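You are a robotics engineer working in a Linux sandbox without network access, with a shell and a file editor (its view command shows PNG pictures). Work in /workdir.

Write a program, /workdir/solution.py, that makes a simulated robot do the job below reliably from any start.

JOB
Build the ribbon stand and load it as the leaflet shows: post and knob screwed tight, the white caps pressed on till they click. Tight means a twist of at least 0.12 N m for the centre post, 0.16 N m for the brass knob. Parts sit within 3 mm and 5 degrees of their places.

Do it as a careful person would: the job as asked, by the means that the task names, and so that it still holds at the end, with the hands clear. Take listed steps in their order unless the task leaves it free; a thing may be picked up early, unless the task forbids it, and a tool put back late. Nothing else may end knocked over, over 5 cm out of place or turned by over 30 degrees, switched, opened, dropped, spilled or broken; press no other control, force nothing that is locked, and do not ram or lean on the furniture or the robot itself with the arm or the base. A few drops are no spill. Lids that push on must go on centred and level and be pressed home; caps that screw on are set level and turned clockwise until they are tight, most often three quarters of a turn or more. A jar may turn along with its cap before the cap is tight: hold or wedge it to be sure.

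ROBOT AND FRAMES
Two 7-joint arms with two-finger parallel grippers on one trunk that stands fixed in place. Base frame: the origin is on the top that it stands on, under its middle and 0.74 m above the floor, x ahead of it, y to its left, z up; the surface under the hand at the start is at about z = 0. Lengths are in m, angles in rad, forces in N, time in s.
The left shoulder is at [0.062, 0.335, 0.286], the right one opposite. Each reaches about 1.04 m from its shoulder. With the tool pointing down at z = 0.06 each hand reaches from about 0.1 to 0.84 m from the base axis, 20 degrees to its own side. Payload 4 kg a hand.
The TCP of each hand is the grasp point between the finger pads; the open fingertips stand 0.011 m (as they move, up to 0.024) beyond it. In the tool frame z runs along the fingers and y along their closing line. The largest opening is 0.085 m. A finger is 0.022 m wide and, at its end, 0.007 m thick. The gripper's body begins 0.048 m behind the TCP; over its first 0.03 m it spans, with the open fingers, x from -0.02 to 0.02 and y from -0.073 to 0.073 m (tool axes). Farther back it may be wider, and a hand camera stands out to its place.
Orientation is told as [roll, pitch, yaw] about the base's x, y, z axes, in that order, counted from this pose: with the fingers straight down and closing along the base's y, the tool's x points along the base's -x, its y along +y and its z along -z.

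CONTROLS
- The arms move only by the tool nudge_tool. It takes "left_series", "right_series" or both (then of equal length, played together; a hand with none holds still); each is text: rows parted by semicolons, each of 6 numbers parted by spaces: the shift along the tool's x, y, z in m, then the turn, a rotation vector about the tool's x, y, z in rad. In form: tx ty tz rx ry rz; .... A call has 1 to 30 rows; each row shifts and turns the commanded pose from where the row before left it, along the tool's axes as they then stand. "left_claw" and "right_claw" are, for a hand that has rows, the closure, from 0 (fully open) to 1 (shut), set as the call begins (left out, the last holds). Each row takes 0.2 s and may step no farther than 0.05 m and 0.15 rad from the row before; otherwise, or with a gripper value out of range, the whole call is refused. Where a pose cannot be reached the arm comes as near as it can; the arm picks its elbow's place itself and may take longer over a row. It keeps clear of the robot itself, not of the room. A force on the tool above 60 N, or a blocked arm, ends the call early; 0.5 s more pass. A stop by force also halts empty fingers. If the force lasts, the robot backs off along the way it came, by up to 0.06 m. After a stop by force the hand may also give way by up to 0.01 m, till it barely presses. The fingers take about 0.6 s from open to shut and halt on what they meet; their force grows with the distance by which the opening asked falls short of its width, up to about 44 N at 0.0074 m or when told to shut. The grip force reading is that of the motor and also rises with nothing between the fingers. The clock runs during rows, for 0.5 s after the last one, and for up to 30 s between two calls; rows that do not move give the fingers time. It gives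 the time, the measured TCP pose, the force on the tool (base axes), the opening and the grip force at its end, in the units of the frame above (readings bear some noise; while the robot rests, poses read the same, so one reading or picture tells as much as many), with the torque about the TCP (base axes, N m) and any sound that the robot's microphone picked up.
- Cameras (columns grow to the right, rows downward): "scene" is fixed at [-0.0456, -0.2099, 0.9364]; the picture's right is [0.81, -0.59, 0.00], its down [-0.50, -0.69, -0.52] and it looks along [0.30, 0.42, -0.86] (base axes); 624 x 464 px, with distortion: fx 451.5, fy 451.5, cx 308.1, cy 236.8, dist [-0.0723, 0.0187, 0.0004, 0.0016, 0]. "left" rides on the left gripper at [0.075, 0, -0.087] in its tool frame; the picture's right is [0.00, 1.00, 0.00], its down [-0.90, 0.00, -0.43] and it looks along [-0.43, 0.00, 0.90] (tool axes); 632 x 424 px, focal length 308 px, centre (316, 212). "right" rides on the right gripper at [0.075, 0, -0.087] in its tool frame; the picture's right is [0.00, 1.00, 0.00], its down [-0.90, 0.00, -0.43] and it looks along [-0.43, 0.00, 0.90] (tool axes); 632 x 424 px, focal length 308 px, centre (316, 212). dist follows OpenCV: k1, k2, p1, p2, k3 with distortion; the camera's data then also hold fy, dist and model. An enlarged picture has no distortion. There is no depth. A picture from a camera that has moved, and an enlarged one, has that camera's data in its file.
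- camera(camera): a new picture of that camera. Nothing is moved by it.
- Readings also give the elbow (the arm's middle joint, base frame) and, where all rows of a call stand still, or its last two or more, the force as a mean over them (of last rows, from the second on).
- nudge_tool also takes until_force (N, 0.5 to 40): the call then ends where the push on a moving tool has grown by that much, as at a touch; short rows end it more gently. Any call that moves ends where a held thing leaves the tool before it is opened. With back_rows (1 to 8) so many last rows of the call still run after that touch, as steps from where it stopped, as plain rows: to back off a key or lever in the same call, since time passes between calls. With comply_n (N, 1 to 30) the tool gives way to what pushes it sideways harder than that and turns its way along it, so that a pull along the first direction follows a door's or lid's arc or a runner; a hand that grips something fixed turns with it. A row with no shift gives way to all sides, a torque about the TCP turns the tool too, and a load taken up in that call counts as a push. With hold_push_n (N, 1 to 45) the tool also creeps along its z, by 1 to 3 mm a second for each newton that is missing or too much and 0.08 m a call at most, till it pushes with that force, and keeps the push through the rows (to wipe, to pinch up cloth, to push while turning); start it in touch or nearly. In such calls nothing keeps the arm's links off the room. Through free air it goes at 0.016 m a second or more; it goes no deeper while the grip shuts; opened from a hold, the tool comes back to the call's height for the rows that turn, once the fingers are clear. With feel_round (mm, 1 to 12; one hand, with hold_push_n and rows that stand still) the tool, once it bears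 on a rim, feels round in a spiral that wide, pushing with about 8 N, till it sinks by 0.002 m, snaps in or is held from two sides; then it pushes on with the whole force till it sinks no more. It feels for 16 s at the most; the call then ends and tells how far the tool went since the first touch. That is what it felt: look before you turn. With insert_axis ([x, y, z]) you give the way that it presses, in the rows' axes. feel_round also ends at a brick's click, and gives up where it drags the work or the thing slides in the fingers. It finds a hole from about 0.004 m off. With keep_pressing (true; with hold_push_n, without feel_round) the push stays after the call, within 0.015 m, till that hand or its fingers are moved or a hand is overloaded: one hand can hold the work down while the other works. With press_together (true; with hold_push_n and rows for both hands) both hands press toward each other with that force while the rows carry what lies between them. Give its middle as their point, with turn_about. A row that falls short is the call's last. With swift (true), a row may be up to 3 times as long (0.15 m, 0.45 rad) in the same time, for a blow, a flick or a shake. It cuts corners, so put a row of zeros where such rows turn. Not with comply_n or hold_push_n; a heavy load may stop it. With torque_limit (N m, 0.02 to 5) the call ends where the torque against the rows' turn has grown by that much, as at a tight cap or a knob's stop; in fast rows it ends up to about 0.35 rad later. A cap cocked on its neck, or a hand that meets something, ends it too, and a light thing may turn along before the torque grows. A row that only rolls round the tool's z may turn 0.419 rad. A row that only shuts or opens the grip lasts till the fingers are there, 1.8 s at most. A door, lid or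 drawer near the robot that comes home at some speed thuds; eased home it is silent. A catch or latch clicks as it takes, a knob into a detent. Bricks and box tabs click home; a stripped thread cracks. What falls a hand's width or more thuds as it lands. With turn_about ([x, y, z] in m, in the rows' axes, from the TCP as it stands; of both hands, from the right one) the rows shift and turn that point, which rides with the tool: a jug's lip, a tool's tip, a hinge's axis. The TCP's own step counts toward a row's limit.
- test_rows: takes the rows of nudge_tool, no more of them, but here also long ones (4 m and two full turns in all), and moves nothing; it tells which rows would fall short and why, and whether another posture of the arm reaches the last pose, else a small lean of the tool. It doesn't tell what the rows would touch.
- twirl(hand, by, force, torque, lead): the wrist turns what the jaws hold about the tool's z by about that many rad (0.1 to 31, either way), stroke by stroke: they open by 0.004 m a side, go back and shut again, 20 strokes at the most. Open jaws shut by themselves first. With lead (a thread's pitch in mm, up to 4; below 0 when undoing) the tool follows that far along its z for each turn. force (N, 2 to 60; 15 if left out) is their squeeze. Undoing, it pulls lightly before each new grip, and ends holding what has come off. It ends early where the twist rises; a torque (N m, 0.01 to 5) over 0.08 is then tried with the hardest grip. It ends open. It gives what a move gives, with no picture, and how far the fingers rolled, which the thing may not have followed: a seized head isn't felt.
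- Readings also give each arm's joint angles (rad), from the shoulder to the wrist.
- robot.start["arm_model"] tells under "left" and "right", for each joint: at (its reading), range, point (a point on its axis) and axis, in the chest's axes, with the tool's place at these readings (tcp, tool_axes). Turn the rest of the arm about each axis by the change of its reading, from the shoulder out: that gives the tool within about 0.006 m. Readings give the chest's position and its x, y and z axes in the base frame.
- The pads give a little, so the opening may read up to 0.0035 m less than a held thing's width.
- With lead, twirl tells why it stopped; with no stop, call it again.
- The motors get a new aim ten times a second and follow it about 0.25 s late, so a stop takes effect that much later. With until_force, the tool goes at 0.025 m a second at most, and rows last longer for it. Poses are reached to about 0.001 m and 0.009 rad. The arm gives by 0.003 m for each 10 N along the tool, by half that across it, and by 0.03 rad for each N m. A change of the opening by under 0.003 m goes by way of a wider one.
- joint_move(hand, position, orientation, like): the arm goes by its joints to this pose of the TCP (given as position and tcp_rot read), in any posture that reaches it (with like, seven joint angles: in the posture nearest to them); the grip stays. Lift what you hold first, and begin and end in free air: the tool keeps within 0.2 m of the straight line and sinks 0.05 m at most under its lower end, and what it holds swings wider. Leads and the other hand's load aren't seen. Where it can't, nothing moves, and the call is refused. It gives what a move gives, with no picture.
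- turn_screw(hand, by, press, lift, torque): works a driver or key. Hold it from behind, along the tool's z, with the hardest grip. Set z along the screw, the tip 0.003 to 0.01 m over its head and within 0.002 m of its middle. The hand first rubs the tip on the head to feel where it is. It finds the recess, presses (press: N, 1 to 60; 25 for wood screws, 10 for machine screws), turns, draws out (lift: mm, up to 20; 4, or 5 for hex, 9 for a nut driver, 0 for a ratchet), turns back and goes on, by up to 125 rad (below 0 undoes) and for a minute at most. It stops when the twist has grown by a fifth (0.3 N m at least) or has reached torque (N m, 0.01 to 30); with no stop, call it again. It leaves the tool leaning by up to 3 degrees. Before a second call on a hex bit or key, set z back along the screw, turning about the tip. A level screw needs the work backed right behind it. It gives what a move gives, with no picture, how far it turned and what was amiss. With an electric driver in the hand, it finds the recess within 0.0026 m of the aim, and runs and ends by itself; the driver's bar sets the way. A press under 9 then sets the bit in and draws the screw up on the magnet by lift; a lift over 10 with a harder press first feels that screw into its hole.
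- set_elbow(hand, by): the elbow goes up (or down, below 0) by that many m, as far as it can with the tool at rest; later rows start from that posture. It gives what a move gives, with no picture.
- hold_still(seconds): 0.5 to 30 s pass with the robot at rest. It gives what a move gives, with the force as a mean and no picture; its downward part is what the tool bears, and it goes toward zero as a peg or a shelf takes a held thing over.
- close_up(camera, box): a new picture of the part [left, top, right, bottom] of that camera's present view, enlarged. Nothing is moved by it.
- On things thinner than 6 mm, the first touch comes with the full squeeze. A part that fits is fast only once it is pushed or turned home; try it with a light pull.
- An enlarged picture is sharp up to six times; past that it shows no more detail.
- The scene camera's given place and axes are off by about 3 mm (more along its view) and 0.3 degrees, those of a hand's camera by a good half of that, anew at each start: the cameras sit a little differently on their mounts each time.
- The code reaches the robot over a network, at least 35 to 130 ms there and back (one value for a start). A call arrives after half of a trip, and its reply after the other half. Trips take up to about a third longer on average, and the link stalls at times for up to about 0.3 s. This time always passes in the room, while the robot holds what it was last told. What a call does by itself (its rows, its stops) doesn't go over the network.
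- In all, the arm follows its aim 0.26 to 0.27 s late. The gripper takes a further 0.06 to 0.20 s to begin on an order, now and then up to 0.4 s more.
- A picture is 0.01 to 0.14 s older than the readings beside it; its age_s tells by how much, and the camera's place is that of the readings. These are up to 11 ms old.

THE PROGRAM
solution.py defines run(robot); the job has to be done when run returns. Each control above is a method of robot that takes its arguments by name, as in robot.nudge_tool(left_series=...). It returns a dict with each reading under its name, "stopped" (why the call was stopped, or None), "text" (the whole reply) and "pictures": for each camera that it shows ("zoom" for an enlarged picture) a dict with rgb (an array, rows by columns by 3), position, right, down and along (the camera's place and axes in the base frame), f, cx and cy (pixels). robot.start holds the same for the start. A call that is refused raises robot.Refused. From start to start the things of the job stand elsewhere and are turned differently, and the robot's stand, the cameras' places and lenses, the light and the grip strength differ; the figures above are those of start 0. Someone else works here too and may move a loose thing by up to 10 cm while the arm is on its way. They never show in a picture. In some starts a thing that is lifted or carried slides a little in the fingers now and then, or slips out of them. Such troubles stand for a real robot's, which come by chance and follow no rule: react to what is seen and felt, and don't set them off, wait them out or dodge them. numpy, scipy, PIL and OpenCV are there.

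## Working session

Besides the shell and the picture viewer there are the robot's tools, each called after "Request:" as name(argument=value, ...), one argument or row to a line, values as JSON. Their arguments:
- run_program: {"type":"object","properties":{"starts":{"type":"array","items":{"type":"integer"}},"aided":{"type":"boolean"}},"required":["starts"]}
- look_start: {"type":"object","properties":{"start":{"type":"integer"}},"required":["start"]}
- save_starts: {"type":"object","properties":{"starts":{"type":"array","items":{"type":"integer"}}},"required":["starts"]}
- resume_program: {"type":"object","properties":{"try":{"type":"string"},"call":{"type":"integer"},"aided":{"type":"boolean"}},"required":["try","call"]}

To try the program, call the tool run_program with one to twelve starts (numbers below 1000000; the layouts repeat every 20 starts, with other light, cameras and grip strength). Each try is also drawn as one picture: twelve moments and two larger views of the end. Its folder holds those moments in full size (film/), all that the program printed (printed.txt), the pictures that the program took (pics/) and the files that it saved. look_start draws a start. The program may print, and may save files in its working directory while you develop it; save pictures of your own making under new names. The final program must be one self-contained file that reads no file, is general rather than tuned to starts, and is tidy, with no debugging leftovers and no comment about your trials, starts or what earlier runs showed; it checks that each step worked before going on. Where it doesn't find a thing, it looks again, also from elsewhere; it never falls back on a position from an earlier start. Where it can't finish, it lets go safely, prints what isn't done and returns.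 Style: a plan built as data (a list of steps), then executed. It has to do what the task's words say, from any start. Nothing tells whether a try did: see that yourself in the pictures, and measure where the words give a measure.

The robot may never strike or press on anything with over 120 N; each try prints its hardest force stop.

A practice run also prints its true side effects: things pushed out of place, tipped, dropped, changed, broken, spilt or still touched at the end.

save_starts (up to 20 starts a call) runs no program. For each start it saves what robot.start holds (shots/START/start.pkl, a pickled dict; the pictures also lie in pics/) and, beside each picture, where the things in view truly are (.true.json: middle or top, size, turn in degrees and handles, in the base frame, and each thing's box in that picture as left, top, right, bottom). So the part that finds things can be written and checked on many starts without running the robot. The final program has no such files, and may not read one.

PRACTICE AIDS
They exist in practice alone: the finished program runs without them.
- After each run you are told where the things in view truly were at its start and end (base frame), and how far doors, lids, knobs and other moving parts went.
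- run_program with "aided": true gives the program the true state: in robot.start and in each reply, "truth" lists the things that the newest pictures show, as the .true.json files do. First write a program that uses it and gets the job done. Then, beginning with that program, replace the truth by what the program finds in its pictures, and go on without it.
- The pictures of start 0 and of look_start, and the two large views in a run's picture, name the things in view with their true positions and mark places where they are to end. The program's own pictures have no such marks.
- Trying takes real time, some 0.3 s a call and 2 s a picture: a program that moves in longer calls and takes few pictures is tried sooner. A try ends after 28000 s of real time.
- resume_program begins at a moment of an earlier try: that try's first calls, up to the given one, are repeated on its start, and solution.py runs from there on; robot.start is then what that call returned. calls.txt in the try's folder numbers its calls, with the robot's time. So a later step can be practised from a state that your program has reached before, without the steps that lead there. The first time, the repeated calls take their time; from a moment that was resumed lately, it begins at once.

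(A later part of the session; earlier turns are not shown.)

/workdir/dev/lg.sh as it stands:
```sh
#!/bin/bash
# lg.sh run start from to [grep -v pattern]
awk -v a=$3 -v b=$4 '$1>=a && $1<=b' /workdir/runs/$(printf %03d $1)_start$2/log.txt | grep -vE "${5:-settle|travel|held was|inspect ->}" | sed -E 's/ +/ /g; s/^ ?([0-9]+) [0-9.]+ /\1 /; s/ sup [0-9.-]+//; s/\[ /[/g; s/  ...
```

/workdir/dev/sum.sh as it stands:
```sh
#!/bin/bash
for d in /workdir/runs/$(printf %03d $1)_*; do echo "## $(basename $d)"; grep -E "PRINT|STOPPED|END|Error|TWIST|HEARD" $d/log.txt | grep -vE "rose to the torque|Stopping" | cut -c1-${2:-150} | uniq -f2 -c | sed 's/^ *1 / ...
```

Request:
run_program(
  starts=[209,215,219,213,200,212,210,206],
)

```text
start 209: the program ran to its end; ended at 1792 s after 952 calls; force stops 0; side effects: none; picture: runs/030_start209/film.png
truly, at the start (base frame, m): stand peg middle [0.42, 0.47, 0.076], turned -90.0 degrees; stand peg middle [0.42, 0.42, 0.076], turned -90.0 degrees; stand peg middle [0.42, 0.37, 0.076], turned -90.0 degrees; ribbon spool middle [0.33, -0.092, 0.02], turned -90.0 degrees; ribbon spool middle [0.443, -0.177, 0.02], turned -139.0 degrees; ribbon spool middle [0.452, 0.171, 0.02], turned -90.0 degrees; tape roll middle [0.216, -0.018, 0.02], turned -99.0 degrees; tape roll middle [0.33, -0.008, 0.02], turned -90.0 degrees; tape roll middle [0.458, -0.273, 0.013], turned -150.0 degrees; twine bobbin middle [0.095, -0.173, 0.013], turned 123.0 degrees; twine bobbin middle [0.35, -0.173, 0.02], turned 13.0 degrees; twine bobbin middle [0.438, -0.038, 0.02], turned -46.0 degrees; top plate middle [0.289, 0.432, 0.027], turned -80.0 degrees; centre post middle [0.42, 0.315, 0.066], turned -90.0 degrees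; peg cap middle [0.177, 0.066, 0.01], turned 87.0 degrees; peg cap middle [0.529, 0.39, 0.01], turned -54.0 degrees
truly, at the end (base frame, m): stand peg middle [0.371, 0.15, 0.076], turned -89.0 degrees; stand peg middle [0.287, 0.199, 0.076], turned 167.0 degrees; ribbon spool middle [0.372, 0.15, 0.046], turned -120.0 degrees; ribbon spool middle [0.371, 0.15, 0.072], turned -154.0 degrees; ribbon spool middle [0.371, 0.151, 0.098], turned -91.0 degrees; tape roll middle [0.287, 0.199, 0.046], turned -8.0 degrees; tape roll middle [0.287, 0.199, 0.072], turned -16.0 degrees; tape roll middle [0.287, 0.199, 0.098], turned -158.0 degrees; twine bobbin middle [0.286, 0.102, 0.046], turned 2.0 degrees; twine bobbin middle [0.287, 0.101, 0.072], turned 29.0 degrees; twine bobbin middle [0.288, 0.102, 0.098], turned -46.0 degrees; top plate middle [0.329, 0.15, 0.121], turned -90.0 degrees; centre post middle [0.315, 0.15, 0.086], turned -120.0 degrees; peg cap middle [0.371, 0.15, 0.138], turned 152.0 degrees; peg cap middle [0.287, 0.102, 0.138], turned -54.0 degrees; peg cap middle [0.287, 0.199, 0.138], turned -177.0 degrees
The ribbon stand is built and loaded.

start 215: the program ran to its end; ended at 1701 s after 886 calls; force stops 0; side effects: none; picture: runs/030_start215/film.png
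truly, at the start (base frame, m): stand peg middle [0.42, 0.37, 0.076], turned -90.0 degrees; stand peg middle [0.42, 0.32, 0.076], turned -90.0 degrees; stand peg middle [0.42, 0.27, 0.076], turned -90.0 degrees; ribbon spool middle [0.413, -0.13, 0.02], turned -81.0 degrees; ribbon spool middle [0.414, -0.312, 0.02], turned -168.0 degrees; ribbon spool middle [0.487, -0.234, 0.017], turned -108.0 degrees; tape roll middle [0.185, -0.288, 0.018], turned 133.0 degrees; tape roll middle [0.313, -0.152, 0.02], turned -60.0 degrees; tape roll middle [0.277, -0.386, 0.013], turned 142.0 degrees; twine bobbin middle [0.066, -0.15, 0.013], turned 66.0 degrees; twine bobbin middle [0.176, 0.081, 0.017], turned -154.0 degrees; twine bobbin middle [0.232, -0.095, 0.02], turned 72.0 degrees; top plate middle [0.289, 0.332, 0.027], turned -80.0 degrees; centre post middle [0.42, 0.215, 0.066], turned -90.0 degrees; peg cap middle [0.391, 0.482, 0.01], turned 141.0 degrees; peg cap middle [0.198, 0.217, 0.017], turned 81.0 degrees
truly, at the end (base frame, m): stand peg middle [0.287, 0.099, 0.076], turned -180.0 degrees; stand peg middle [0.287, 0.002, 0.076], turned -136.0 degrees; ribbon spool middle [0.372, 0.05, 0.046], turned -96.0 degrees; ribbon spool middle [0.371, 0.05, 0.072], turned 162.0 degrees; ribbon spool middle [0.37, 0.051, 0.098], turned -109.0 degrees; tape roll middle [0.287, 0.098, 0.046], turned -151.0 degrees; tape roll middle [0.288, 0.099, 0.072], turned 0.0 degrees; tape roll middle [0.287, 0.098, 0.098], turned 142.0 degrees; twine bobbin middle [0.286, 0.002, 0.046], turned 22.0 degrees; twine bobbin middle [0.287, 0.001, 0.072], turned 144.0 degrees; twine bobbin middle [0.288, 0.001, 0.098], turned 105.0 degrees; top plate middle [0.329, 0.049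, 0.121], turned -90.0 degrees; centre post middle [0.315, 0.05, 0.086], turned -120.0 degrees; peg cap middle [0.287, 0.099, 0.138], turned -142.0 degrees; peg cap middle [0.287, 0.002, 0.138], turned 96.0 degrees; peg cap middle [0.371, 0.05, 0.138], turned -161.0 degrees
The ribbon stand is built and loaded.

start 219: the program ran to its end; ended at 1742 s after 933 calls; force stops 0; side effects: none; picture: runs/030_start219/film.png
truly, at the start (base frame, m): stand peg middle [0.42, 0.57, 0.076], turned -90.0 degrees; stand peg middle [0.42, 0.52, 0.076], turned -90.0 degrees; stand peg middle [0.42, 0.47, 0.076], turned -90.0 degrees; ribbon spool middle [0.175, 0.072, 0.017], turned -164.0 degrees; ribbon spool middle [0.416, -0.076, 0.02], turned -90.0 degrees; ribbon spool middle [0.242, -0.1, 0.02], turned -38.0 degrees; tape roll middle [0.343, 0.082, 0.02], turned 26.0 degrees; tape roll middle [0.171, 0.322, 0.016], turned 1.0 degrees; tape roll middle [0.474, -0.18, 0.013], turned 140.0 degrees; twine bobbin middle [0.457, 0.046, 0.02], turned 58.0 degrees; twine bobbin middle [0.33, -0.093, 0.02], turned 139.0 degrees; twine bobbin middle [0.507, -0.09, 0.013], turned 98.0 degrees; top plate middle [0.289, 0.532, 0.027], turned -80.0 degrees; centre post middle [0.42, 0.415, 0.066], turned -90.0 degrees; peg cap middle [0.137, 0.536, 0.01], turned -28.0 degrees; peg cap middle [0.515, 0.345, 0.01], turned 42.0 degrees
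truly, at the end (base frame, m): stand peg middle [0.372, 0.252, 0.076], turned -168.0 degrees; stand peg middle [0.289, 0.303, 0.076], turned -59.0 degrees; stand peg middle [0.286, 0.206, 0.076], turned -149.0 degrees; ribbon spool middle [0.373, 0.252, 0.046], turned -165.0 degrees; ribbon spool middle [0.373, 0.253, 0.072], turned -90.0 degrees; ribbon spool middle [0.372, 0.253, 0.098], turned -25.0 degrees; tape roll middle [0.289, 0.303, 0.046], turned 56.0 degrees; tape roll middle [0.289, 0.303, 0.072], turned 58.0 degrees; tape roll middle [0.289, 0.303, 0.098], turned 140.0 degrees; twine bobbin middle [0.287, 0.206, 0.046], turned -76.0 degrees; twine bobbin middle [0.287, 0.205, 0.072], turned 168.0 degrees; twine bobbin middle [0.288, 0.205, 0.098], turned 114.0 degrees; top plate middle [0.308, 0.241, 0.121], turned 148.0 degrees; peg cap middle [0.289, 0.303, 0.138], turned 17.0 degrees; peg cap middle [0.372, 0.252, 0.138], turned -177.0 degrees; peg cap middle [0.286, 0.206, 0.138], turned 129.0 degrees
The ribbon stand is built and loaded.

start 213: the program ran to its end; ended at 1631 s after 825 calls; force stops 0; side effects: none; picture: runs/030_start213/film.png
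truly, at the start (base frame, m): stand peg middle [0.42, 0.27, 0.076], turned -90.0 degrees; stand peg middle [0.42, 0.22, 0.076], turned -90.0 degrees; stand peg middle [0.42, 0.17, 0.076], turned -90.0 degrees; ribbon spool middle [0.473, -0.49, 0.013], turned 83.0 degrees; ribbon spool middle [0.182, -0.367, 0.018], turned -78.0 degrees; ribbon spool middle [0.114, -0.183, 0.013], turned -90.0 degrees; tape roll middle [0.547, -0.283, 0.013], turned -80.0 degrees; tape roll middle [0.388, -0.308, 0.02], turned -177.0 degrees; tape roll middle [0.428, -0.219, 0.02], turned 12.0 degrees; twine bobbin middle [0.273, -0.475, 0.013], turned 72.0 degrees; twine bobbin middle [0.182, -0.291, 0.017], turned 151.0 degrees; twine bobbin middle [0.434, -0.375, 0.02], turned 113.0 degrees; top plate middle [0.289, 0.232, 0.027], turned -80.0 degrees; centre post middle [0.42, 0.115, 0.066], turned -90.0 degrees; peg cap middle [0.304, 0.104, 0.017], turned 38.0 degrees; peg cap middle [0.185, 0.027, 0.01], turned -172.0 degrees
truly, at the end (base frame, m): stand peg middle [0.371, -0.05, 0.076], turned -92.0 degrees; stand peg middle [0.287, -0.001, 0.076], turned 179.0 degrees; stand peg middle [0.287, -0.098, 0.076], turned -135.0 degrees; ribbon spool middle [0.371, -0.05, 0.046], turned 99.0 degrees; ribbon spool middle [0.371, -0.049, 0.072], turned -77.0 degrees; ribbon spool middle [0.371, -0.049, 0.098], turned -90.0 degrees; tape roll middle [0.287, -0.001, 0.046], turned 145.0 degrees; tape roll middle [0.287, 0.0, 0.072], turned 168.0 degrees; tape roll middle [0.287, -0.001, 0.098], turned 56.0 degrees; twine bobbin middle [0.286, -0.098, 0.046], turned -63.0 degrees; twine bobbin middle [0.287, -0.098, 0.072], turned 46.0 degrees; twine bobbin middle [0.288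, -0.099, 0.098], turned -127.0 degrees; top plate middle [0.329, -0.05, 0.121], turned -90.0 degrees; centre post middle [0.315, -0.05, 0.086], turned -120.0 degrees; peg cap middle [0.287, -0.098, 0.138], turned 97.0 degrees; peg cap middle [0.287, -0.001, 0.138], turned 143.0 degrees
The ribbon stand is built and loaded.

start 200: the program ran to its end; ended at 1622 s after 825 calls; force stops 0; side effects: none; picture: runs/030_start200/film.png
truly, at the start (base frame, m): stand peg middle [0.42, 0.57, 0.076], turned -90.0 degrees; stand peg middle [0.42, 0.52, 0.076], turned -90.0 degrees; stand peg middle [0.42, 0.47, 0.076], turned -90.0 degrees; ribbon spool middle [0.342, 0.0, 0.02], turned 41.0 degrees; ribbon spool middle [0.413, -0.188, 0.013], turned 110.0 degrees; ribbon spool middle [0.113, 0.113, 0.013], turned -123.0 degrees; tape roll middle [0.351, -0.081, 0.02], turned -26.0 degrees; tape roll middle [0.546, -0.036, 0.013], turned 14.0 degrees; twine bobbin middle [0.34, 0.083, 0.02], turned 11.0 degrees; twine bobbin middle [0.428, -0.015, 0.02], turned 34.0 degrees; twine bobbin middle [0.436, 0.096, 0.02], turned -146.0 degrees; top plate middle [0.289, 0.532, 0.027], turned -80.0 degrees; centre post middle [0.42, 0.415, 0.066], turned -90.0 degrees; peg cap middle [0.504, 0.555, 0.01], turned 176.0 degrees; peg cap middle [0.353, 0.419, 0.017], turned -42.0 degrees; brass knob middle [0.074, 0.44, 0.012], turned 175.0 degrees
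truly, at the end (base frame, m): stand peg middle [0.37, 0.25, 0.076], turned -147.0 degrees; stand peg middle [0.286, 0.202, 0.076], turned -134.0 degrees; ribbon spool middle [0.371, 0.25, 0.046], turned 40.0 degrees; ribbon spool middle [0.37, 0.251, 0.072], turned 110.0 degrees; ribbon spool middle [0.371, 0.251, 0.098], turned -64.0 degrees; tape roll middle [0.287, 0.299, 0.046], turned -27.0 degrees; tape roll middle [0.287, 0.299, 0.072], turned -13.0 degrees; tape roll middle [0.287, 0.299, 0.098], turned -46.0 degrees; twine bobbin middle [0.286, 0.202, 0.046], turned -93.0 degrees; twine bobbin middle [0.287, 0.202, 0.072], turned 34.0 degrees; twine bobbin middle [0.287, 0.202, 0.098], turned -145.0 degrees; top plate middle [0.329, 0.25, 0.121], turned -90.0 degrees; centre post middle [0.314, 0.25, 0.086], turned -120.0 degrees; peg cap middle [0.286, 0.299, 0.138], turned 116.0 degrees; peg cap middle [0.286, 0.202, 0.138], turned -132.0 degrees; peg cap middle [0.37, 0.25, 0.138], turned 40.0 degrees
The ribbon stand is built and loaded.

start 212: the program ran to its end; ended at 1815 s after 943 calls; force stops 0; side effects: none; picture: runs/030_start212/film.png
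truly, at the start (base frame, m): stand peg middle [0.42, 0.57, 0.076], turned -90.0 degrees; stand peg middle [0.42, 0.52, 0.076], turned -90.0 degrees; stand peg middle [0.42, 0.47, 0.076], turned -90.0 degrees; ribbon spool middle [0.172, 0.084, 0.017], turned -88.0 degrees; ribbon spool middle [0.139, 0.166, 0.013], turned -120.0 degrees; tape roll middle [0.41, 0.097, 0.02], turned 163.0 degrees; tape roll middle [0.297, 0.045, 0.02], turned -50.0 degrees; tape roll middle [0.209, -0.011, 0.02], turned 48.0 degrees; twine bobbin middle [0.369, -0.197, 0.013], turned -91.0 degrees; twine bobbin middle [0.552, -0.082, 0.013], turned 44.0 degrees; twine bobbin middle [0.498, -0.19, 0.013], turned 113.0 degrees; top plate middle [0.289, 0.532, 0.027], turned -80.0 degrees; centre post middle [0.42, 0.415, 0.066], turned -90.0 degrees; peg cap middle [0.541, 0.548, 0.01], turned 114.0 degrees; peg cap middle [0.137, 0.422, 0.01], turned -52.0 degrees; peg cap middle [0.23, 0.11, 0.017], turned 3.0 degrees
truly, at the end (base frame, m): stand peg middle [0.371, 0.25, 0.076], turned -149.0 degrees; stand peg middle [0.287, 0.299, 0.076], turned -59.0 degrees; ribbon spool middle [0.372, 0.251, 0.046], turned -56.0 degrees; ribbon spool middle [0.371, 0.25, 0.072], turned 26.0 degrees; ribbon spool middle [0.371, 0.251, 0.098], turned 180.0 degrees; tape roll middle [0.288, 0.298, 0.046], turned 19.0 degrees; tape roll middle [0.287, 0.299, 0.072], turned -140.0 degrees; tape roll middle [0.288, 0.298, 0.098], turned 123.0 degrees; twine bobbin middle [0.287, 0.202, 0.046], turned 43.0 degrees; twine bobbin middle [0.287, 0.201, 0.072], turned 45.0 degrees; twine bobbin middle [0.288, 0.201, 0.098], turned 159.0 degrees; top plate middle [0.329, 0.25, 0.121], turned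 -90.0 degrees; centre post middle [0.315, 0.25, 0.086], turned -90.0 degrees; peg cap middle [0.287, 0.299, 0.138], turned 85.0 degrees; peg cap middle [0.371, 0.25, 0.138], turned -52.0 degrees; peg cap middle [0.287, 0.202, 0.138], turned 33.0 degrees
The ribbon stand is built and loaded.

start 210: the program ran to its end; ended at 1812 s after 911 calls; force stops 0; side effects: none; picture: runs/030_start210/film.png
truly, at the start (base frame, m): stand peg middle [0.37, 0.42, 0.076], turned -90.0 degrees; stand peg middle [0.37, 0.37, 0.076], turned -90.0 degrees; stand peg middle [0.37, 0.32, 0.076], turned -90.0 degrees; ribbon spool middle [0.139, -0.272, 0.019], turned 91.0 degrees; ribbon spool middle [0.437, -0.196, 0.017], turned 75.0 degrees; ribbon spool middle [0.359, -0.115, 0.02], turned 102.0 degrees; tape roll middle [0.394, -0.333, 0.013], turned 165.0 degrees; tape roll middle [0.118, -0.072, 0.013], turned 116.0 degrees; tape roll middle [0.4, 0.009, 0.02], turned 102.0 degrees; twine bobbin middle [0.269, -0.348, 0.013], turned -32.0 degrees; twine bobbin middle [0.077, -0.172, 0.013], turned -15.0 degrees; twine bobbin middle [0.203, -0.116, 0.02], turned -133.0 degrees; top plate middle [0.239, 0.382, 0.027], turned -80.0 degrees; centre post middle [0.37, 0.265, 0.066], turned -90.0 degrees; peg cap middle [0.11, 0.251, 0.01], turned 34.0 degrees; peg cap middle [0.427, 0.374, 0.013], turned -45.0 degrees
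truly, at the end (base frame, m): stand peg middle [0.321, 0.1, 0.076], turned -59.0 degrees; ribbon spool middle [0.321, 0.101, 0.046], turned 92.0 degrees; ribbon spool middle [0.322, 0.101, 0.072], turned 73.0 degrees; ribbon spool middle [0.321, 0.101, 0.098], turned 102.0 degrees; tape roll middle [0.237, 0.148, 0.046], turned 149.0 degrees; tape roll middle [0.237, 0.149, 0.072], turned -169.0 degrees; tape roll middle [0.238, 0.149, 0.098], turned 87.0 degrees; twine bobbin middle [0.238, 0.052, 0.046], turned 103.0 degrees; twine bobbin middle [0.238, 0.052, 0.072], turned 0.0 degrees; twine bobbin middle [0.238, 0.051, 0.098], turned -118.0 degrees; top plate middle [0.28, 0.1, 0.121], turned -90.0 degrees; centre post middle [0.265, 0.1, 0.086], turned -135.0 degrees; peg cap middle [0.238, 0.149, 0.138], turned 34.0 degrees; peg cap middle [0.237, 0.052, 0.138], turned -45.0 degrees; peg cap middle [0.321, 0.1, 0.138], turned 147.0 degrees; brass knob middle [0.265, 0.1, 0.137], turned 97.0 degrees
The ribbon stand is built and loaded.

start 206: the program ran to its end; ended at 1724 s after 884 calls; force stops 0; side effects: none; picture: runs/030_start206/film.png
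truly, at the start (base frame, m): stand peg middle [0.42, 0.57, 0.076], turned -90.0 degrees; stand peg middle [0.42, 0.52, 0.076], turned -90.0 degrees; stand peg middle [0.42, 0.47, 0.076], turned -90.0 degrees; ribbon spool middle [0.396, 0.019, 0.02], turned -118.0 degrees; ribbon spool middle [0.354, -0.154, 0.017], turned 26.0 degrees; ribbon spool middle [0.151, 0.132, 0.013], turned 163.0 degrees; tape roll middle [0.473, -0.128, 0.018], turned -100.0 degrees; tape roll middle [0.237, -0.093, 0.02], turned 160.0 degrees; tape roll middle [0.562, 0.003, 0.013], turned -128.0 degrees; twine bobbin middle [0.377, 0.103, 0.02], turned 51.0 degrees; twine bobbin middle [0.351, -0.074, 0.02], turned -33.0 degrees; twine bobbin middle [0.255, 0.09, 0.02], turned 142.0 degrees; top plate middle [0.289, 0.532, 0.027], turned -80.0 degrees; centre post middle [0.42, 0.415, 0.066], turned -90.0 degrees; peg cap middle [0.439, 0.156, 0.017], turned -88.0 degrees; peg cap middle [0.13, 0.405, 0.01], turned 169.0 degrees
truly, at the end (base frame, m): stand peg middle [0.371, 0.25, 0.076], turned -147.0 degrees; stand peg middle [0.287, 0.299, 0.076], turned -57.0 degrees; ribbon spool middle [0.371, 0.251, 0.046], turned -179.0 degrees; ribbon spool middle [0.372, 0.252, 0.072], turned -23.0 degrees; ribbon spool middle [0.371, 0.252, 0.098], turned 163.0 degrees; tape roll middle [0.287, 0.298, 0.046], turned -171.0 degrees; tape roll middle [0.287, 0.299, 0.072], turned 115.0 degrees; tape roll middle [0.287, 0.298, 0.098], turned -128.0 degrees; twine bobbin middle [0.287, 0.202, 0.046], turned -84.0 degrees; twine bobbin middle [0.288, 0.202, 0.072], turned -32.0 degrees; twine bobbin middle [0.288, 0.202, 0.098], turned 143.0 degrees; top plate middle [0.329, 0.251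, 0.121], turned -90.0 degrees; centre post middle [0.315, 0.251, 0.086], turned -120.0 degrees; peg cap middle [0.287, 0.202, 0.138], turned -73.0 degrees; peg cap middle [0.371, 0.251, 0.138], turned 123.0 degrees; peg cap middle [0.287, 0.299, 0.138], turned 5.0 degrees
The ribbon stand is built and loaded.
```

```bash
cd /workdir; dev/sum.sh 30 170 | grep -vE "TWIST|HEARD snap"; grep -E "check_base|===" runs/030_start219/log.txt | cut -c1-150
```

```text
## 030_start200
   694 1398.5 STOPPED nudge_tool stopped in row 3 (left hand): the torque grew by the amount asked; the commanded pose is now the measured one
   823 1617.1 PRINT The ribbon stand is built and loaded.
   825 1622.3 END cpu 77 real 2200 mem 251
## 030_start206
   482  948.8 STOPPED joint_move stopped (left hand): the held thing left the tool; the commanded pose is now the measured one
   482  948.8  the pink spool slipped out of the fingers.
   755 1516.1 STOPPED nudge_tool stopped in row 3 (left hand): the torque grew by the amount asked; the commanded pose is now the measured one
   882 1718.5 PRINT The ribbon stand is built and loaded.
   884 1723.6 END cpu 94 real 2257 mem 267
## 030_start209
   126  367.4 STOPPED nudge_tool stopped in row 3 (left hand): the torque grew by the amount asked; the commanded pose is now the measured one
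   640 1150.6  the brown plate is no longer where it was seen.
   950 1786.0 PRINT The ribbon stand is built and loaded.
   952 1791.7 END cpu 84 real 2367 mem 251
## 030_start210
   170  475.3 STOPPED nudge_tool stopped in row 4 (left hand): the torque grew by the amount asked; the commanded pose is now the measured one
   791 1631.7 STOPPED nudge_tool stopped in row 9 (right hand): the torque grew by the amount asked; the commanded pose is now the measured one
   908 1805.2 PRINT The ribbon stand is built and loaded.
   911 1811.7 END cpu 88 real 2382 mem 294
## 030_start212
   298  655.3  the blue tape is no longer where it was seen.
   817 1634.0 STOPPED nudge_tool stopped in row 3 (left hand): the torque grew by the amount asked; the commanded pose is now the measured one
   941 1809.6 PRINT The ribbon stand is built and loaded.
   943 1815.2 END cpu 92 real 2343 mem 249
## 030_start213
   122  369.1 STOPPED nudge_tool stopped in row 3 (left hand): the torque grew by the amount asked; the commanded pose is now the measured one
   715 1485.9 STOPPED nudge_tool stopped in row 4 (right hand): the torque grew by the amount asked; the commanded pose is now the measured one
   822 1624.6 PRINT The ribbon stand is built and loaded.
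   825 1630.9 END cpu 84 real 2071 mem 250
## 030_start215
   498  948.0  the cream bobbin is no longer where it was seen.
   707 1421.4 STOPPED nudge_tool stopped in row 3 (right hand): the torque grew by the amount asked; the commanded pose is now the measured one
   883 1694.5 PRINT The ribbon stand is built and loaded.
   886 1701.0 END cpu 81 real 2304 mem 254
## 030_start219
   931 1734.7 PRINT The ribbon stand is built and loaded.
   933 1741.7 END cpu 106 real 2376 mem 259
  86  173.9 === ('screw_on', 'brown', 'post', 'middle', 0.012, 0.0, 0.15, 0.28)  cpu 20 real 169
 104  196.8   fit 21 check_base<engage BASE [0.3146 0.2493 0.033 ] ax[0. 0. 1.] share 0.66 sup 0.615 d [ 0.  -0.3  0. ] 
 145  399.9 === ('slide_home', 'wood', 'peg', 'green', 0.0, -0.02, 0.0, 0.0)  cpu 25 real 525
 165  426.3   fit 35 check_base<engage BASE [0.3154 0.2531 0.033 ] ax[0. 0. 1.] share 0.74 sup 0.687 d [0.8 3.6 0. ] 
 178  443.3 === ('slide_home', 'wood', 'peg', 'blue', 0.0, -0.02, 0.0, 0.0)  cpu 28 real 574
 197  471.5   fit 44 check_base<engage BASE [0.3152 0.253  0.033 ] ax[0. 0. 1.] share 0.58 sup 0.396 d [-0.1 -0.1  0. ] 
 210  488.7 === ('slide_home', 'wood', 'peg', 'red', 0.0, -0.02, 0.0, 0.0)  cpu 30 real 625
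 230  516.3   fit 53 check_base<engage BASE [0.3154 0.2536 0.033 ] ax[0. 0. 1.] share 0.52 sup 0.341 d [0.1 0.5 0. ] 
 244  534.3 === ('slide_home', 'green', 'bobbin', 'green', 0.106, 0.0, 0.0, 0.0)  cpu 32 real 697
 263  560.4   fit 62 check_base<engage BASE [0.3155 0.2527 0.033 ] ax[0. 0. 1.] share 0.46 sup 0.327 d [ 0.1 -0.6  0. ] 
 294  613.0 === ('slide_home', 'blue', 'tape', 'blue', 0.106, 0.0, 0.0, 0.0)  cpu 40 real 797
 316  650.2   fit 77 check_base<engage BASE [0.3155 0.2532 0.033 ] ax[0. 0. 1.] share 0.51 sup 0.411 d [0.2 0.2 0. ] 
 336  681.9 === ('slide_home', 'red', 'spool', 'red', 0.106, 0.0, 0.0, 0.0)  cpu 42 real 884
 358  714.9   fit 86 check_base<engage BASE [0.3154 0.2533 0.033 ] ax[0. 0. 1.] share 0.50 sup 0.327 d [-0.1  0.2  0. ] 
 376  742.6 === ('slide_home', 'orange', 'bobbin', 'green', 0.106, 0.026, 0.0, 0.0)  cpu 45 real 965
 394  764.0   fit 95 check_base<engage BASE [0.3155 0.2531 0.033 ] ax[0. 0. 1.] share 0.53 sup 0.420 d [ 0.1 -0.   0. ] 
 413  788.9 === ('slide_home', 'yellow', 'tape', 'blue', 0.106, 0.026, 0.0, 0.0)  cpu 47 real 1018
 433  825.4   fit 104 check_base<engage BASE [0.3156 0.2534 0.033 ] ax[0. 0. 1.] share 0.35 sup 0.136 d [0.2 0.3 0. ] 
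 453  856.6 === ('slide_home', 'pink', 'spool', 'red', 0.106, 0.026, 0.0, 0.0)  cpu 50 real 1090
 472  881.2   fit 113 check_base<engage BASE [0.316  0.2532 0.033 ] ax[0. 0. 1.] share 0.28 sup 0.046 d [ 0.5 -0.1  0. ] 
 474  882.4   fit 114 check_base<engage BASE [0.3159 0.2533 0.033 ] ax[0. 0. 1.] share 0.30 sup 0.068 d [0.4 0.  0. ] 
 493  912.4 === ('slide_home', 'cream', 'bobbin', 'green', 0.106, 0.052, 0.0, 0.0)  cpu 55 real 1164
 512  938.8   fit 123 check_base<engage BASE [0.3153 0.253  0.033 ] ax[0. 0. 1.] share 0.43 sup 0.270 d [-0.2 -0.3  0. ] 
 530  961.1 === ('slide_home', 'teal', 'tape', 'blue', 0.106, 0.052, 0.0, 0.0)  cpu 56 real 1232
 549  990.6   fit 132 check_base<engage BASE [0.3153 0.2534 0.033 ] ax[0. 0. 1.] share 0.44 sup 0.294 d [-0.2  0.2  0. ] 
 566 1012.2 === ('slide_home', 'purple', 'spool', 'red', 0.106, 0.052, 0.0, 0.0)  cpu 58 real 1284
 585 1037.1   fit 141 check_base<engage BASE [0.3159 0.2533 0.033 ] ax[0. 0. 1.] share 0.31 sup 0.087 d [0.5 0.1 0. ] 
 602 1058.7 === ('slide_home', 'brown', 'plate', 'middle', 0.106, 0.084, 0.0, 0.0)  cpu 60 real 1336
 623 1088.2   fit 150 check_base<engage BASE [0.3157 0.253  0.033 ] ax[0. 0. 1.] share 0.33 sup 0.110 d [ 0.1 -0.3  0. ] 
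 639 1109.1 === ('screw_on', 'brass', 'knob', 'middle', 0.105, 0.092, 0.21, 0.0)  cpu 62 real 1398
 659 1136.1   fit 161 check_base<engage BASE [0.3156 0.2532 0.033 ] ax[0. 0. 1.] share 0.34 sup 0.142 d [0. 0. 0.] 
 699 1377.8 === ('click_on', 'white', 'cap', 'green', 0.106, 0.095, 0.0, 0.0)  cpu 69 real 1944
 799 1540.0   fit 199 check_base<engage BASE [0.3157 0.253  0.033 ] ax[0. 0. 1.] share 0.28 sup 0.048 d [ 0.1 -0.1  0. ] 
 801 1541.2   fit 200 check_base<engage BASE [0.3156 0.253  0.033 ] ax[0. 0. 1.] share 0.31 sup 0.090 d [ 0.  -0.1  0. ] 
 814 1559.4 === ('click_on', 'white', 'cap', 'blue', 0.106, 0.095, 0.0, 0.0)  cpu 93 real 2177
 835 1592.1   fit 209 check_base<engage BASE [0.3152 0.2533 0.033 ] ax[0. 0. 1.] share 0.33 sup 0.127 d [-0.4  0.1  0. ] 
 848 1607.8 === ('click_on', 'white', 'cap', 'red', 0.106, 0.095, 0.0, 0.0)  cpu 95 real 2226
 918 1719.9   fit 233 check_base<engage BASE [0.3153 0.2534 0.033 ] ax[0. 0. 1.] share 0.31 sup 0.076 d [-0.1  0.2  0. ] 
```

View /workdir/runs/030_start219/film.png

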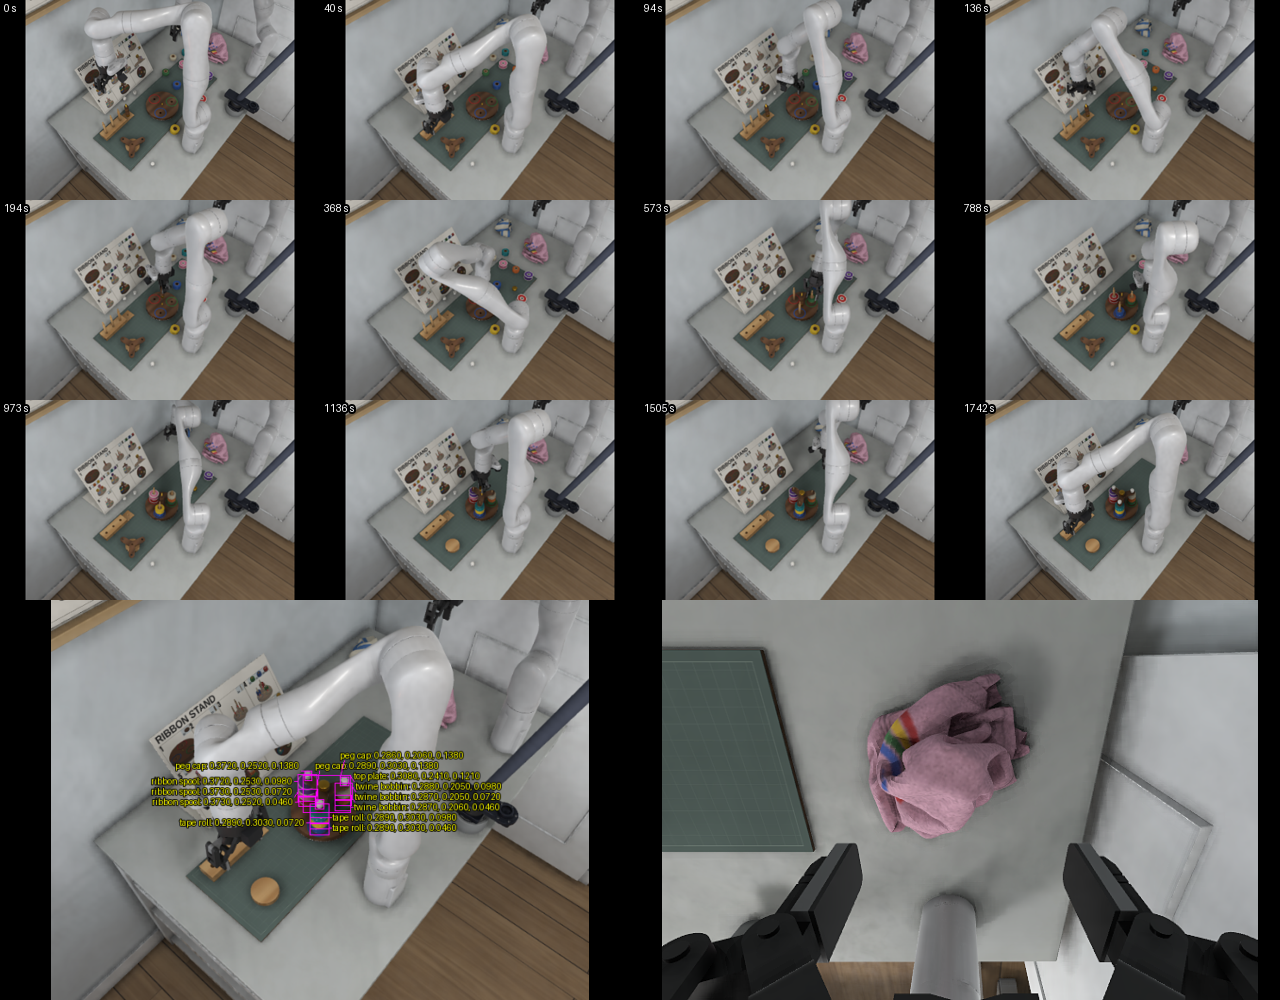

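```bash
cd /workdir && dev/lg.sh 30 219 104 146 | cut -c1-200; for s in 200 206 209 210 212 213 215; do echo "# $s"; grep -E "TWIRL|TWIST" runs/030_start$s/log.txt | cut -c1-190; done
```

```text
104 fit 21 check_base<engage BASE [0.3146 0.2493 0.033] ax[0. 0. 1.] share 0.66 d [0. -0.3 0.] 
106 fit 22 check_grip<g POST [0.3142 0.2493 0.1171] ax[-0.004 -0. 1.] share 0.40 d [-0.1 -0.3 -0.5] 
106 fit 23 <genexpr><check_grip POST [0.3141 0.2489 0.1165] ax[-0.007 -0.007 1.] share 0.42 d [1.8 4.4 18.3] 
106 fit 24 <genexpr><check_grip POST [0.3117 0.2435 0.1012] ax[-0.086 -0.187 0.979] share 0.35 d [-0.5 -0.9 3.1] 
106 held now [0. -0.0001 0.02] ax[-0. -0.001 -1.]
108 lower [0.0213 3.] -> True [0.315 0.2492 0.1111] F[0.3 0.5 -0.1] foot [0.3149 0.2492 0.0386]
109 fingers 0.033 -> 0.0326 0.1 N F[-0.7 -0.7 -0.1] [0.315 0.2492 0.111]
112 fingers 0.085 -> 0.0852 0.1 N F[0. 0.3 -0.4] [0.3761 0.2135 0.2156]
117 fit 25 inspect<g POST [0.3144 0.2493 0.0908] ax[0.002 0.001 1.] share 0.43 d [-0.5 0.1 -0.3] 
117 fit 26 inspect<g POST [0.3144 0.2493 0.0908] ax[0.001 0.001 1.] share 0.43 d [-0. 0. -0.] 
120 fit 27 inspect<g POST [0.3145 0.2493 0.0908] ax[0.002 0. 1.] share 0.47 d [-0.4 0. -0.4] 
120 fit 28 inspect<g POST [0.3145 0.2493 0.0908] ax[0.002 0. 1.] share 0.47 d [0. -0. 0.] 
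120 fit 29 inspect<g POST [0.3145 0.2493 0.0908] ax[0.001 0. 1.] share 0.47 d [0. -0. 0.] 
121 fingers 0.033 -> 0.0328 0.1 N F[-0.9 -0.4 0.] [0.2761 0.1304 0.1821]
124 lower [0.0703 5. 0.003] -> False [0.3148 0.2499 0.1119] F[-0.5 0.5 0.4] foot None
126 TWIST left [-0.62 1.09 -1.7 2.33 1.14 1.33 3.06]
126 TWIRL {'hand': 'left', 'by': 31.0, 'force': 20.0, 'torque': 0.15, 'lead': 1.25} 16.93 6 [0.3151, 0.2512, 0.1062] [0.002, -0.002, -1.608]
127 TWIST left [-0.54 0.56 -1.15 2.34 0.82 0.74 1.16]
127 STOPPED twirl the twist at the wrist rose to the torque asked for
127 TWIRL {'hand': 'left', 'by': 31.0, 'force': 20.0, 'torque': 0.15, 'lead': 1.25} 7.854 5 [0.3151, 0.2499, 0.105] [0.0, -0.004, 0.777]
128 TWIST left [-0.62 0.79 -1.42 2.32 1.01 0.98 2.49]
128 TWIRL {'hand': 'left', 'by': 1.5, 'force': 20.0, 'torque': 0.28, 'lead': 1.25} 1.501 3 [0.3176, 0.2479, 0.1053] [-0.002, 0.0, -0.81]
129 TWIST left [-0.62 0.79 -1.42 2.32 1.01 0.98 2.49]
129 fingers 0.000 -> 0.0215 24.9 N F[0.1 0. 0.8] [0.3176 0.2479 0.1053]
130 TWIST left [-0.63 0.82 -1.45 2.33 1.03 1.01 2.63]
131 TWIST left [-0.63 0.83 -1.45 2.33 1.03 1.01 2.63]
131 fingers 0.033 -> 0.0329 0.1 N F[-0.4 0.6 0.6] [0.3171 0.2488 0.1053]
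132 TWIST left [-0.79 0.74 -1.72 2.19 0.79 1.21 2.81]
133 TWIST left [-0.78 0.75 -1.72 2.19 0.8 1.22 2.8]
134 TWIST left [-0.78 0.76 -1.74 2.19 0.81 1.24 2.78]
135 TWIST left [-0.78 0.77 -1.74 2.19 0.81 1.25 2.77]
136 TWIST left [-0.77 0.79 -1.76 2.19 0.82 1.26 2.75]
137 TWIST left [-0.77 0.8 -1.76 2.19 0.83 1.27 2.75]
138 TWIST left [-0.77 0.81 -1.77 2.19 0.83 1.28 2.73]
140 fingers 0.085 -> 0.0854 0.1 N F[0.5 -0.3 0.4] [0.3781 0.2801 0.2031]
145 fit 30 inspect<g POST [0.3154 0.2528 0.0857] ax[0.001 0. 1.] share 0.53 d [0.8 3.3 0.2] 
145 fit 31 inspect<g POST [0.3154 0.2528 0.0857] ax[0.001 0. 1.] share 0.53 d [-0. -0. -0.] 
145 === ('slide_home', 'wood', 'peg', 'green', 0.0, -0.02, 0.0, 0.0) cpu 25 real 525
# 200
 122  307.2 TWIST left [-0.63  1.   -1.62  2.34  1.11  1.22  3.06]
 122  307.2 TWIRL {'hand': 'left', 'by': 31.0, 'force': 20.0, 'torque': 0.15, 'lead': 1.25} 16.93 6 [0.3145, 0.2501, 0.1052] [0.0, -0.005, -1.557]
 123  357.7 TWIRL {'hand': 'left', 'by': 31.0, 'force': 20.0, 'torque': 0.15, 'lead': 1.25} 7.854 5 [0.3142, 0.2498, 0.1031] [-0.007, -0.002, 0.862]
 124  369.9 TWIST left [-0.53  0.55 -1.13  2.34  0.82  0.71  1.42]
 124  369.9 TWIRL {'hand': 'left', 'by': 1.5, 'force': 20.0, 'torque': 0.28, 'lead': 1.25} 0.297 2 [0.3153, 0.2503, 0.1031] [-0.002, -0.007, 0.51]
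 125  371.1 TWIST left [-0.53  0.55 -1.13  2.34  0.82  0.71  1.42]
 126  374.7 TWIST left [-0.55  0.58 -1.17  2.35  0.86  0.74  1.55]
 127  376.3 TWIST left [-0.55  0.58 -1.17  2.34  0.86  0.74  1.56]
 128  377.9 TWIST left [-0.85  0.47 -1.52  2.2   0.58  0.99  1.81]
 129  379.5 TWIST left [-0.81  0.31 -1.34  2.2   0.4   0.9   2.04]
 690 1278.2 TWIRL {'hand': 'left', 'by': 31.0, 'force': 20.0, 'torque': 0.21, 'lead': 1.25} 15.708 6 [0.3146, 0.2501, 0.159] [0.0, 0.005, -0.009]
 691 1342.5 TWIST left [-0.64  1.08 -1.88  2.26  1.01  1.48  3.06]
 691 1342.5 TWIRL {'hand': 'left', 'by': 31.0, 'force': 20.0, 'torque': 0.21, 'lead': 1.25} 14.137 6 [0.3143, 0.2501, 0.1569] [0.007, 0.001, -1.585]
 692 1395.8 TWIST left [-0.75  0.52 -1.42  2.26  0.68  0.91  1.43]
 692 1395.8 TWIRL {'hand': 'left', 'by': 31.0, 'force': 20.0, 'torque': 0.21, 'lead': 1.25} 7.854 5 [0.3148, 0.2509, 0.1558] [-0.005, -0.012, 0.604]
 693 1397.3 TWIST left [-0.75  0.52 -1.42  2.26  0.68  0.91  1.43]
 694 1398.5 TWIST left [-0.75  0.52 -1.43  2.26  0.69  0.91  1.44]
 695 1399.5 TWIST left [-0.75  0.52 -1.42  2.26  0.69  0.91  1.44]
 696 1400.7 TWIST left [-0.9   0.48 -1.6   2.18  0.58  1.05  1.54]
 697 1402.4 TWIST left [-0.9   0.31 -1.43  2.18  0.4   0.95  1.79]
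# 206
 129  337.9 TWIST left [-0.63  1.06 -1.67  2.34  1.13  1.29  3.06]
 129  337.9 TWIRL {'hand': 'left', 'by': 31.0, 'force': 20.0, 'torque': 0.15, 'lead': 1.25} 17.104 6 [0.3149, 0.2504, 0.1061] [0.004, -0.005, -1.595]
 130  388.4 TWIRL {'hand': 'left', 'by': 31.0, 'force': 20.0, 'torque': 0.15, 'lead': 1.25} 7.837 5 [0.3152, 0.2507, 0.1041] [-0.007, 0.002, 1.016]
 131  400.1 TWIST left [-0.53  0.54 -1.11  2.34  0.79  0.7   1.16]
 131  400.1 TWIRL {'hand': 'left', 'by': 1.5, 'force': 20.0, 'torque': 0.28, 'lead': 1.25} 0.017 2 [0.3146, 0.2503, 0.1042] [-0.003, 0.0, 0.812]
 132  401.1 TWIST left [-0.53  0.54 -1.11  2.34  0.79  0.7   1.16]
 133  404.7 TWIST left [-0.55  0.57 -1.15  2.34  0.82  0.73  1.29]
 134  405.7 TWIST left [-0.55  0.56 -1.16  2.34  0.83  0.73  1.3 ]
 135  407.4 TWIST left [-0.86  0.45 -1.51  2.2   0.55  0.98  1.55]
 136  408.9 TWIST left [-0.82  0.29 -1.32  2.2   0.36  0.9   1.78]
 751 1403.1 TWIST left [-0.68  1.03 -1.86  2.25  0.98  1.43  3.06]
 751 1403.1 TWIRL {'hand': 'left', 'by': 31.0, 'force': 20.0, 'torque': 0.21, 'lead': 1.25} 17.279 6 [0.3148, 0.2517, 0.1599] [-0.002, -0.012, -1.52]
 752 1475.2 TWIST left [-0.68  1.05 -1.84  2.25  0.99  1.43  3.06]
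 752 1475.2 TWIRL {'hand': 'left', 'by': 31.0, 'force': 20.0, 'torque': 0.21, 'lead': 1.25} 15.708 6 [0.3152, 0.2511, 0.1562] [-0.012, -0.011, -1.524]
 753 1513.9 TWIST left [-0.74  0.5  -1.36  2.24  0.62  0.9   1.47]
 753 1513.9 TWIRL {'hand': 'left', 'by': 31.0, 'force': 20.0, 'torque': 0.21, 'lead': 1.25} 4.712 4 [0.3154, 0.2508, 0.1559] [0.005, 0.018, 0.653]
 754 1515.1 TWIST left [-0.74  0.5  -1.36  2.24  0.62  0.9   1.47]
 755 1516.1 TWIST left [-0.74  0.5  -1.37  2.24  0.62  0.9   1.47]
 756 1517.1 TWIST left [-0.74  0.5  -1.37  2.24  0.62  0.9   1.47]
 757 1518.5 TWIST left [-0.88  0.45 -1.53  2.15  0.52  1.04  1.57]
 758 1520.0 TWIST left [-0.85  0.29 -1.35  2.15  0.34  0.96  1.8 ]
# 209
 122  301.8 TWIST left [-0.26  0.8  -1.33  2.21  0.99  0.99  3.01]
 122  301.8 TWIRL {'hand': 'left', 'by': 31.0, 'force': 20.0, 'torque': 0.15, 'lead': 1.25} 16.755 6 [0.3149, 0.1499, 0.1058] [0.003, -0.003, -1.545]
 123  352.0 TWIRL {'hand': 'left', 'by': 31.0, 'force': 20.0, 'torque': 0.15, 'lead': 1.25} 7.854 5 [0.3154, 0.1505, 0.1053] [-0.002, 0.004, 0.675]
 124  364.9 TWIRL {'hand': 'left', 'by': 1.5, 'force': 20.0, 'torque': 0.28, 'lead': 1.25} 0.209 2 [0.3169, 0.1505, 0.1055] [0.0, -0.002, 0.223]
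 128  370.1 TWIST left [-0.28  0.38 -1.14  2.07  0.43  0.94  1.85]
 780 1415.3 TWIST left [-0.34  0.92 -1.66  2.12  0.96  1.3   3.06]
 780 1415.3 TWIRL {'hand': 'left', 'by': 31.0, 'force': 20.0, 'torque': 0.21, 'lead': 1.25} 17.453 6 [0.3153, 0.1499, 0.1592] [-0.002, -0.005, -1.651]
 781 1487.6 TWIST left [-0.34  0.94 -1.66  2.12  0.97  1.31  3.06]
 781 1487.6 TWIRL {'hand': 'left', 'by': 31.0, 'force': 20.0, 'torque': 0.21, 'lead': 1.25} 15.708 6 [0.3154, 0.1505, 0.1562] [-0.008, -0.005, -1.655]
 782 1525.8 TWIRL {'hand': 'left', 'by': 31.0, 'force': 20.0, 'torque': 0.21, 'lead': 1.25} 4.712 4 [0.3151, 0.15, 0.1551] [0.003, 0.007, 0.784]
 786 1534.5 TWIST left [-0.32  0.36 -1.17  2.05  0.4   0.98  1.48]
# 210
 166  409.6 TWIST left [-0.04  0.86 -1.41  2.22  1.04  1.06  3.06]
 166  409.6 TWIRL {'hand': 'left', 'by': 31.0, 'force': 20.0, 'torque': 0.15, 'lead': 1.25} 16.755 6 [0.2652, 0.1005, 0.1061] [0.007, 0.0, -1.901]
 167  460.2 TWIRL {'hand': 'left', 'by': 31.0, 'force': 20.0, 'torque': 0.15, 'lead': 1.25} 8.116 5 [0.2654, 0.1008, 0.1046] [-0.009, -0.007, 0.323]
 168  472.3 TWIRL {'hand': 'left', 'by': 1.5, 'force': 20.0, 'torque': 0.28, 'lead': 1.25} 0.297 2 [0.2655, 0.1007, 0.1044] [-0.002, -0.012, -0.035]
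 172  477.9 TWIST left [-0.11  0.41 -1.24  2.1   0.49  0.95  1.83]
 787 1502.9 TWIRL {'hand': 'right', 'by': 31.0, 'force': 20.0, 'torque': 0.21, 'lead': 1.25} 15.882 6 [0.2657, 0.1005, 0.1587] [0.004, 0.002, 0.82]
 788 1562.8 TWIRL {'hand': 'right', 'by': 31.0, 'force': 20.0, 'torque': 0.21, 'lead': 1.25} 12.566 5 [0.2656, 0.1008, 0.157] [0.009, -0.003, 0.815]
 789 1626.5 TWIRL {'hand': 'right', 'by': 31.0, 'force': 20.0, 'torque': 0.21, 'lead': 1.25} 9.442 6 [0.265, 0.1, 0.1554] [-0.012, 0.002, -2.559]
# 212
 122  308.4 TWIST left [-0.61  1.13 -1.72  2.33  1.14  1.37  3.06]
 122  308.4 TWIRL {'hand': 'left', 'by': 31.0, 'force': 20.0, 'torque': 0.15, 'lead': 1.25} 17.104 6 [0.3148, 0.2508, 0.1066] [0.0, -0.002, -1.632]
 123  358.8 TWIST left [-0.51  0.54 -1.11  2.34  0.79  0.72  0.95]
 123  358.8 TWIRL {'hand': 'left', 'by': 31.0, 'force': 20.0, 'torque': 0.15, 'lead': 1.25} 7.4 5 [0.3148, 0.25, 0.1048] [0.002, -0.011, 1.0]
 124  374.7 TWIST left [-0.55  0.57 -1.17  2.34  0.84  0.74  1.18]
 124  374.7 TWIRL {'hand': 'left', 'by': 1.5, 'force': 20.0, 'torque': 0.28, 'lead': 1.25} 0.82 2 [0.316, 0.2512, 0.1055] [-0.001, -0.012, 0.732]
 125  375.7 TWIST left [-0.55  0.56 -1.17  2.34  0.84  0.74  1.18]
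 126  378.9 TWIST left [-0.57  0.6  -1.21  2.34  0.88  0.77  1.3 ]
 127  379.9 TWIST left [-0.57  0.6  -1.21  2.34  0.88  0.77  1.31]
 128  381.5 TWIST left [-0.85  0.49 -1.54  2.2   0.61  1.01  1.55]
 129  383.1 TWIST left [-0.82  0.32 -1.36  2.2   0.42  0.91  1.79]
 813 1517.8 TWIRL {'hand': 'left', 'by': 31.0, 'force': 20.0, 'torque': 0.21, 'lead': 1.25} 16.755 6 [0.3147, 0.2501, 0.1586] [0.0, -0.004, 0.001]
 814 1580.7 TWIST left [-0.66  1.09 -1.88  2.25  1.    1.48  3.06]
 814 1580.7 TWIRL {'hand': 'left', 'by': 31.0, 'force': 20.0, 'torque': 0.21, 'lead': 1.25} 14.137 6 [0.3151, 0.2508, 0.1563] [-0.009, -0.012, -1.564]
 815 1631.3 TWIRL {'hand': 'left', 'by': 31.0, 'force': 20.0, 'torque': 0.21, 'lead': 1.25} 6.946 5 [0.3149, 0.2504, 0.1554] [0.007, 0.009, 1.7]
 819 1636.2 TWIST left [-0.79  0.2  -1.22  2.17  0.23  0.91  0.89]
# 213
 118  301.4 TWIST left [ 0.34  0.9  -1.11  1.74  0.91  1.1   2.94]
 118  301.4 TWIRL {'hand': 'left', 'by': 31.0, 'force': 20.0, 'torque': 0.15, 'lead': 1.25} 16.406 6 [0.315, -0.0495, 0.107] [0.005, -0.009, -1.557]
 119  352.4 TWIRL {'hand': 'left', 'by': 31.0, 'force': 20.0, 'torque': 0.15, 'lead': 1.25} 8.308 5 [0.3146, -0.0499, 0.1056] [-0.009, -0.004, 0.302]
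 120  366.6 TWIRL {'hand': 'left', 'by': 1.5, 'force': 20.0, 'torque': 0.28, 'lead': 1.25} 0.489 2 [0.3159, -0.0501, 0.1054] [-0.002, -0.012, -0.41]
 711 1366.5 TWIST right [ 1.74  0.73  1.43  2.   -0.81  1.16 -3.06]
 711 1366.5 TWIRL {'hand': 'right', 'by': 31.0, 'force': 20.0, 'torque': 0.21, 'lead': 1.25} 16.755 6 [0.3149, -0.05, 0.1592] [0.009, -0.01, 0.043]
 712 1428.5 TWIST right [ 1.74  0.74  1.44  1.99 -0.81  1.16 -3.06]
 712 1428.5 TWIRL {'hand': 'right', 'by': 31.0, 'force': 20.0, 'torque': 0.21, 'lead': 1.25} 12.566 5 [0.3147, -0.0497, 0.1574] [-0.006, -0.012, 0.049]
 713 1483.7 TWIRL {'hand': 'right', 'by': 31.0, 'force': 20.0, 'torque': 0.21, 'lead': 1.25} 8.744 5 [0.3146, -0.0491, 0.1556] [-0.01, 0.003, 1.574]
# 215
 129  337.7 TWIST left [ 0.06  0.83 -1.21  2.    0.94  1.02  2.89]
 129  337.7 TWIRL {'hand': 'left', 'by': 31.0, 'force': 20.0, 'torque': 0.15, 'lead': 1.25} 16.406 6 [0.3147, 0.0503, 0.1066] [0.0, -0.009, -1.501]
 130  388.9 TWIRL {'hand': 'left', 'by': 31.0, 'force': 20.0, 'torque': 0.15, 'lead': 1.25} 8.29 5 [0.3145, 0.05, 0.1052] [0.0, 0.003, 0.394]
 131  400.5 TWIRL {'hand': 'left', 'by': 1.5, 'force': 20.0, 'torque': 0.28, 'lead': 1.25} 0.017 2 [0.3142, 0.0502, 0.1047] [0.0, 0.002, 0.195]
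 703 1305.0 TWIRL {'hand': 'right', 'by': 31.0, 'force': 20.0, 'torque': 0.21, 'lead': 1.25} 16.93 6 [0.3147, 0.0498, 0.1595] [0.011, 0.002, 0.419]
 704 1366.2 TWIST right [ 1.66  0.72  1.11  1.73 -0.7   1.14 -3.07]
 704 1366.2 TWIRL {'hand': 'right', 'by': 31.0, 'force': 20.0, 'torque': 0.21, 'lead': 1.25} 12.566 5 [0.3151, 0.0501, 0.1564] [-0.003, -0.007, 0.407]
 705 1419.2 TWIRL {'hand': 'right', 'by': 31.0, 'force': 20.0, 'torque': 0.21, 'lead': 1.25} 8.308 5 [0.3146, 0.0499, 0.1546] [-0.01, 0.005, 2.213]
```

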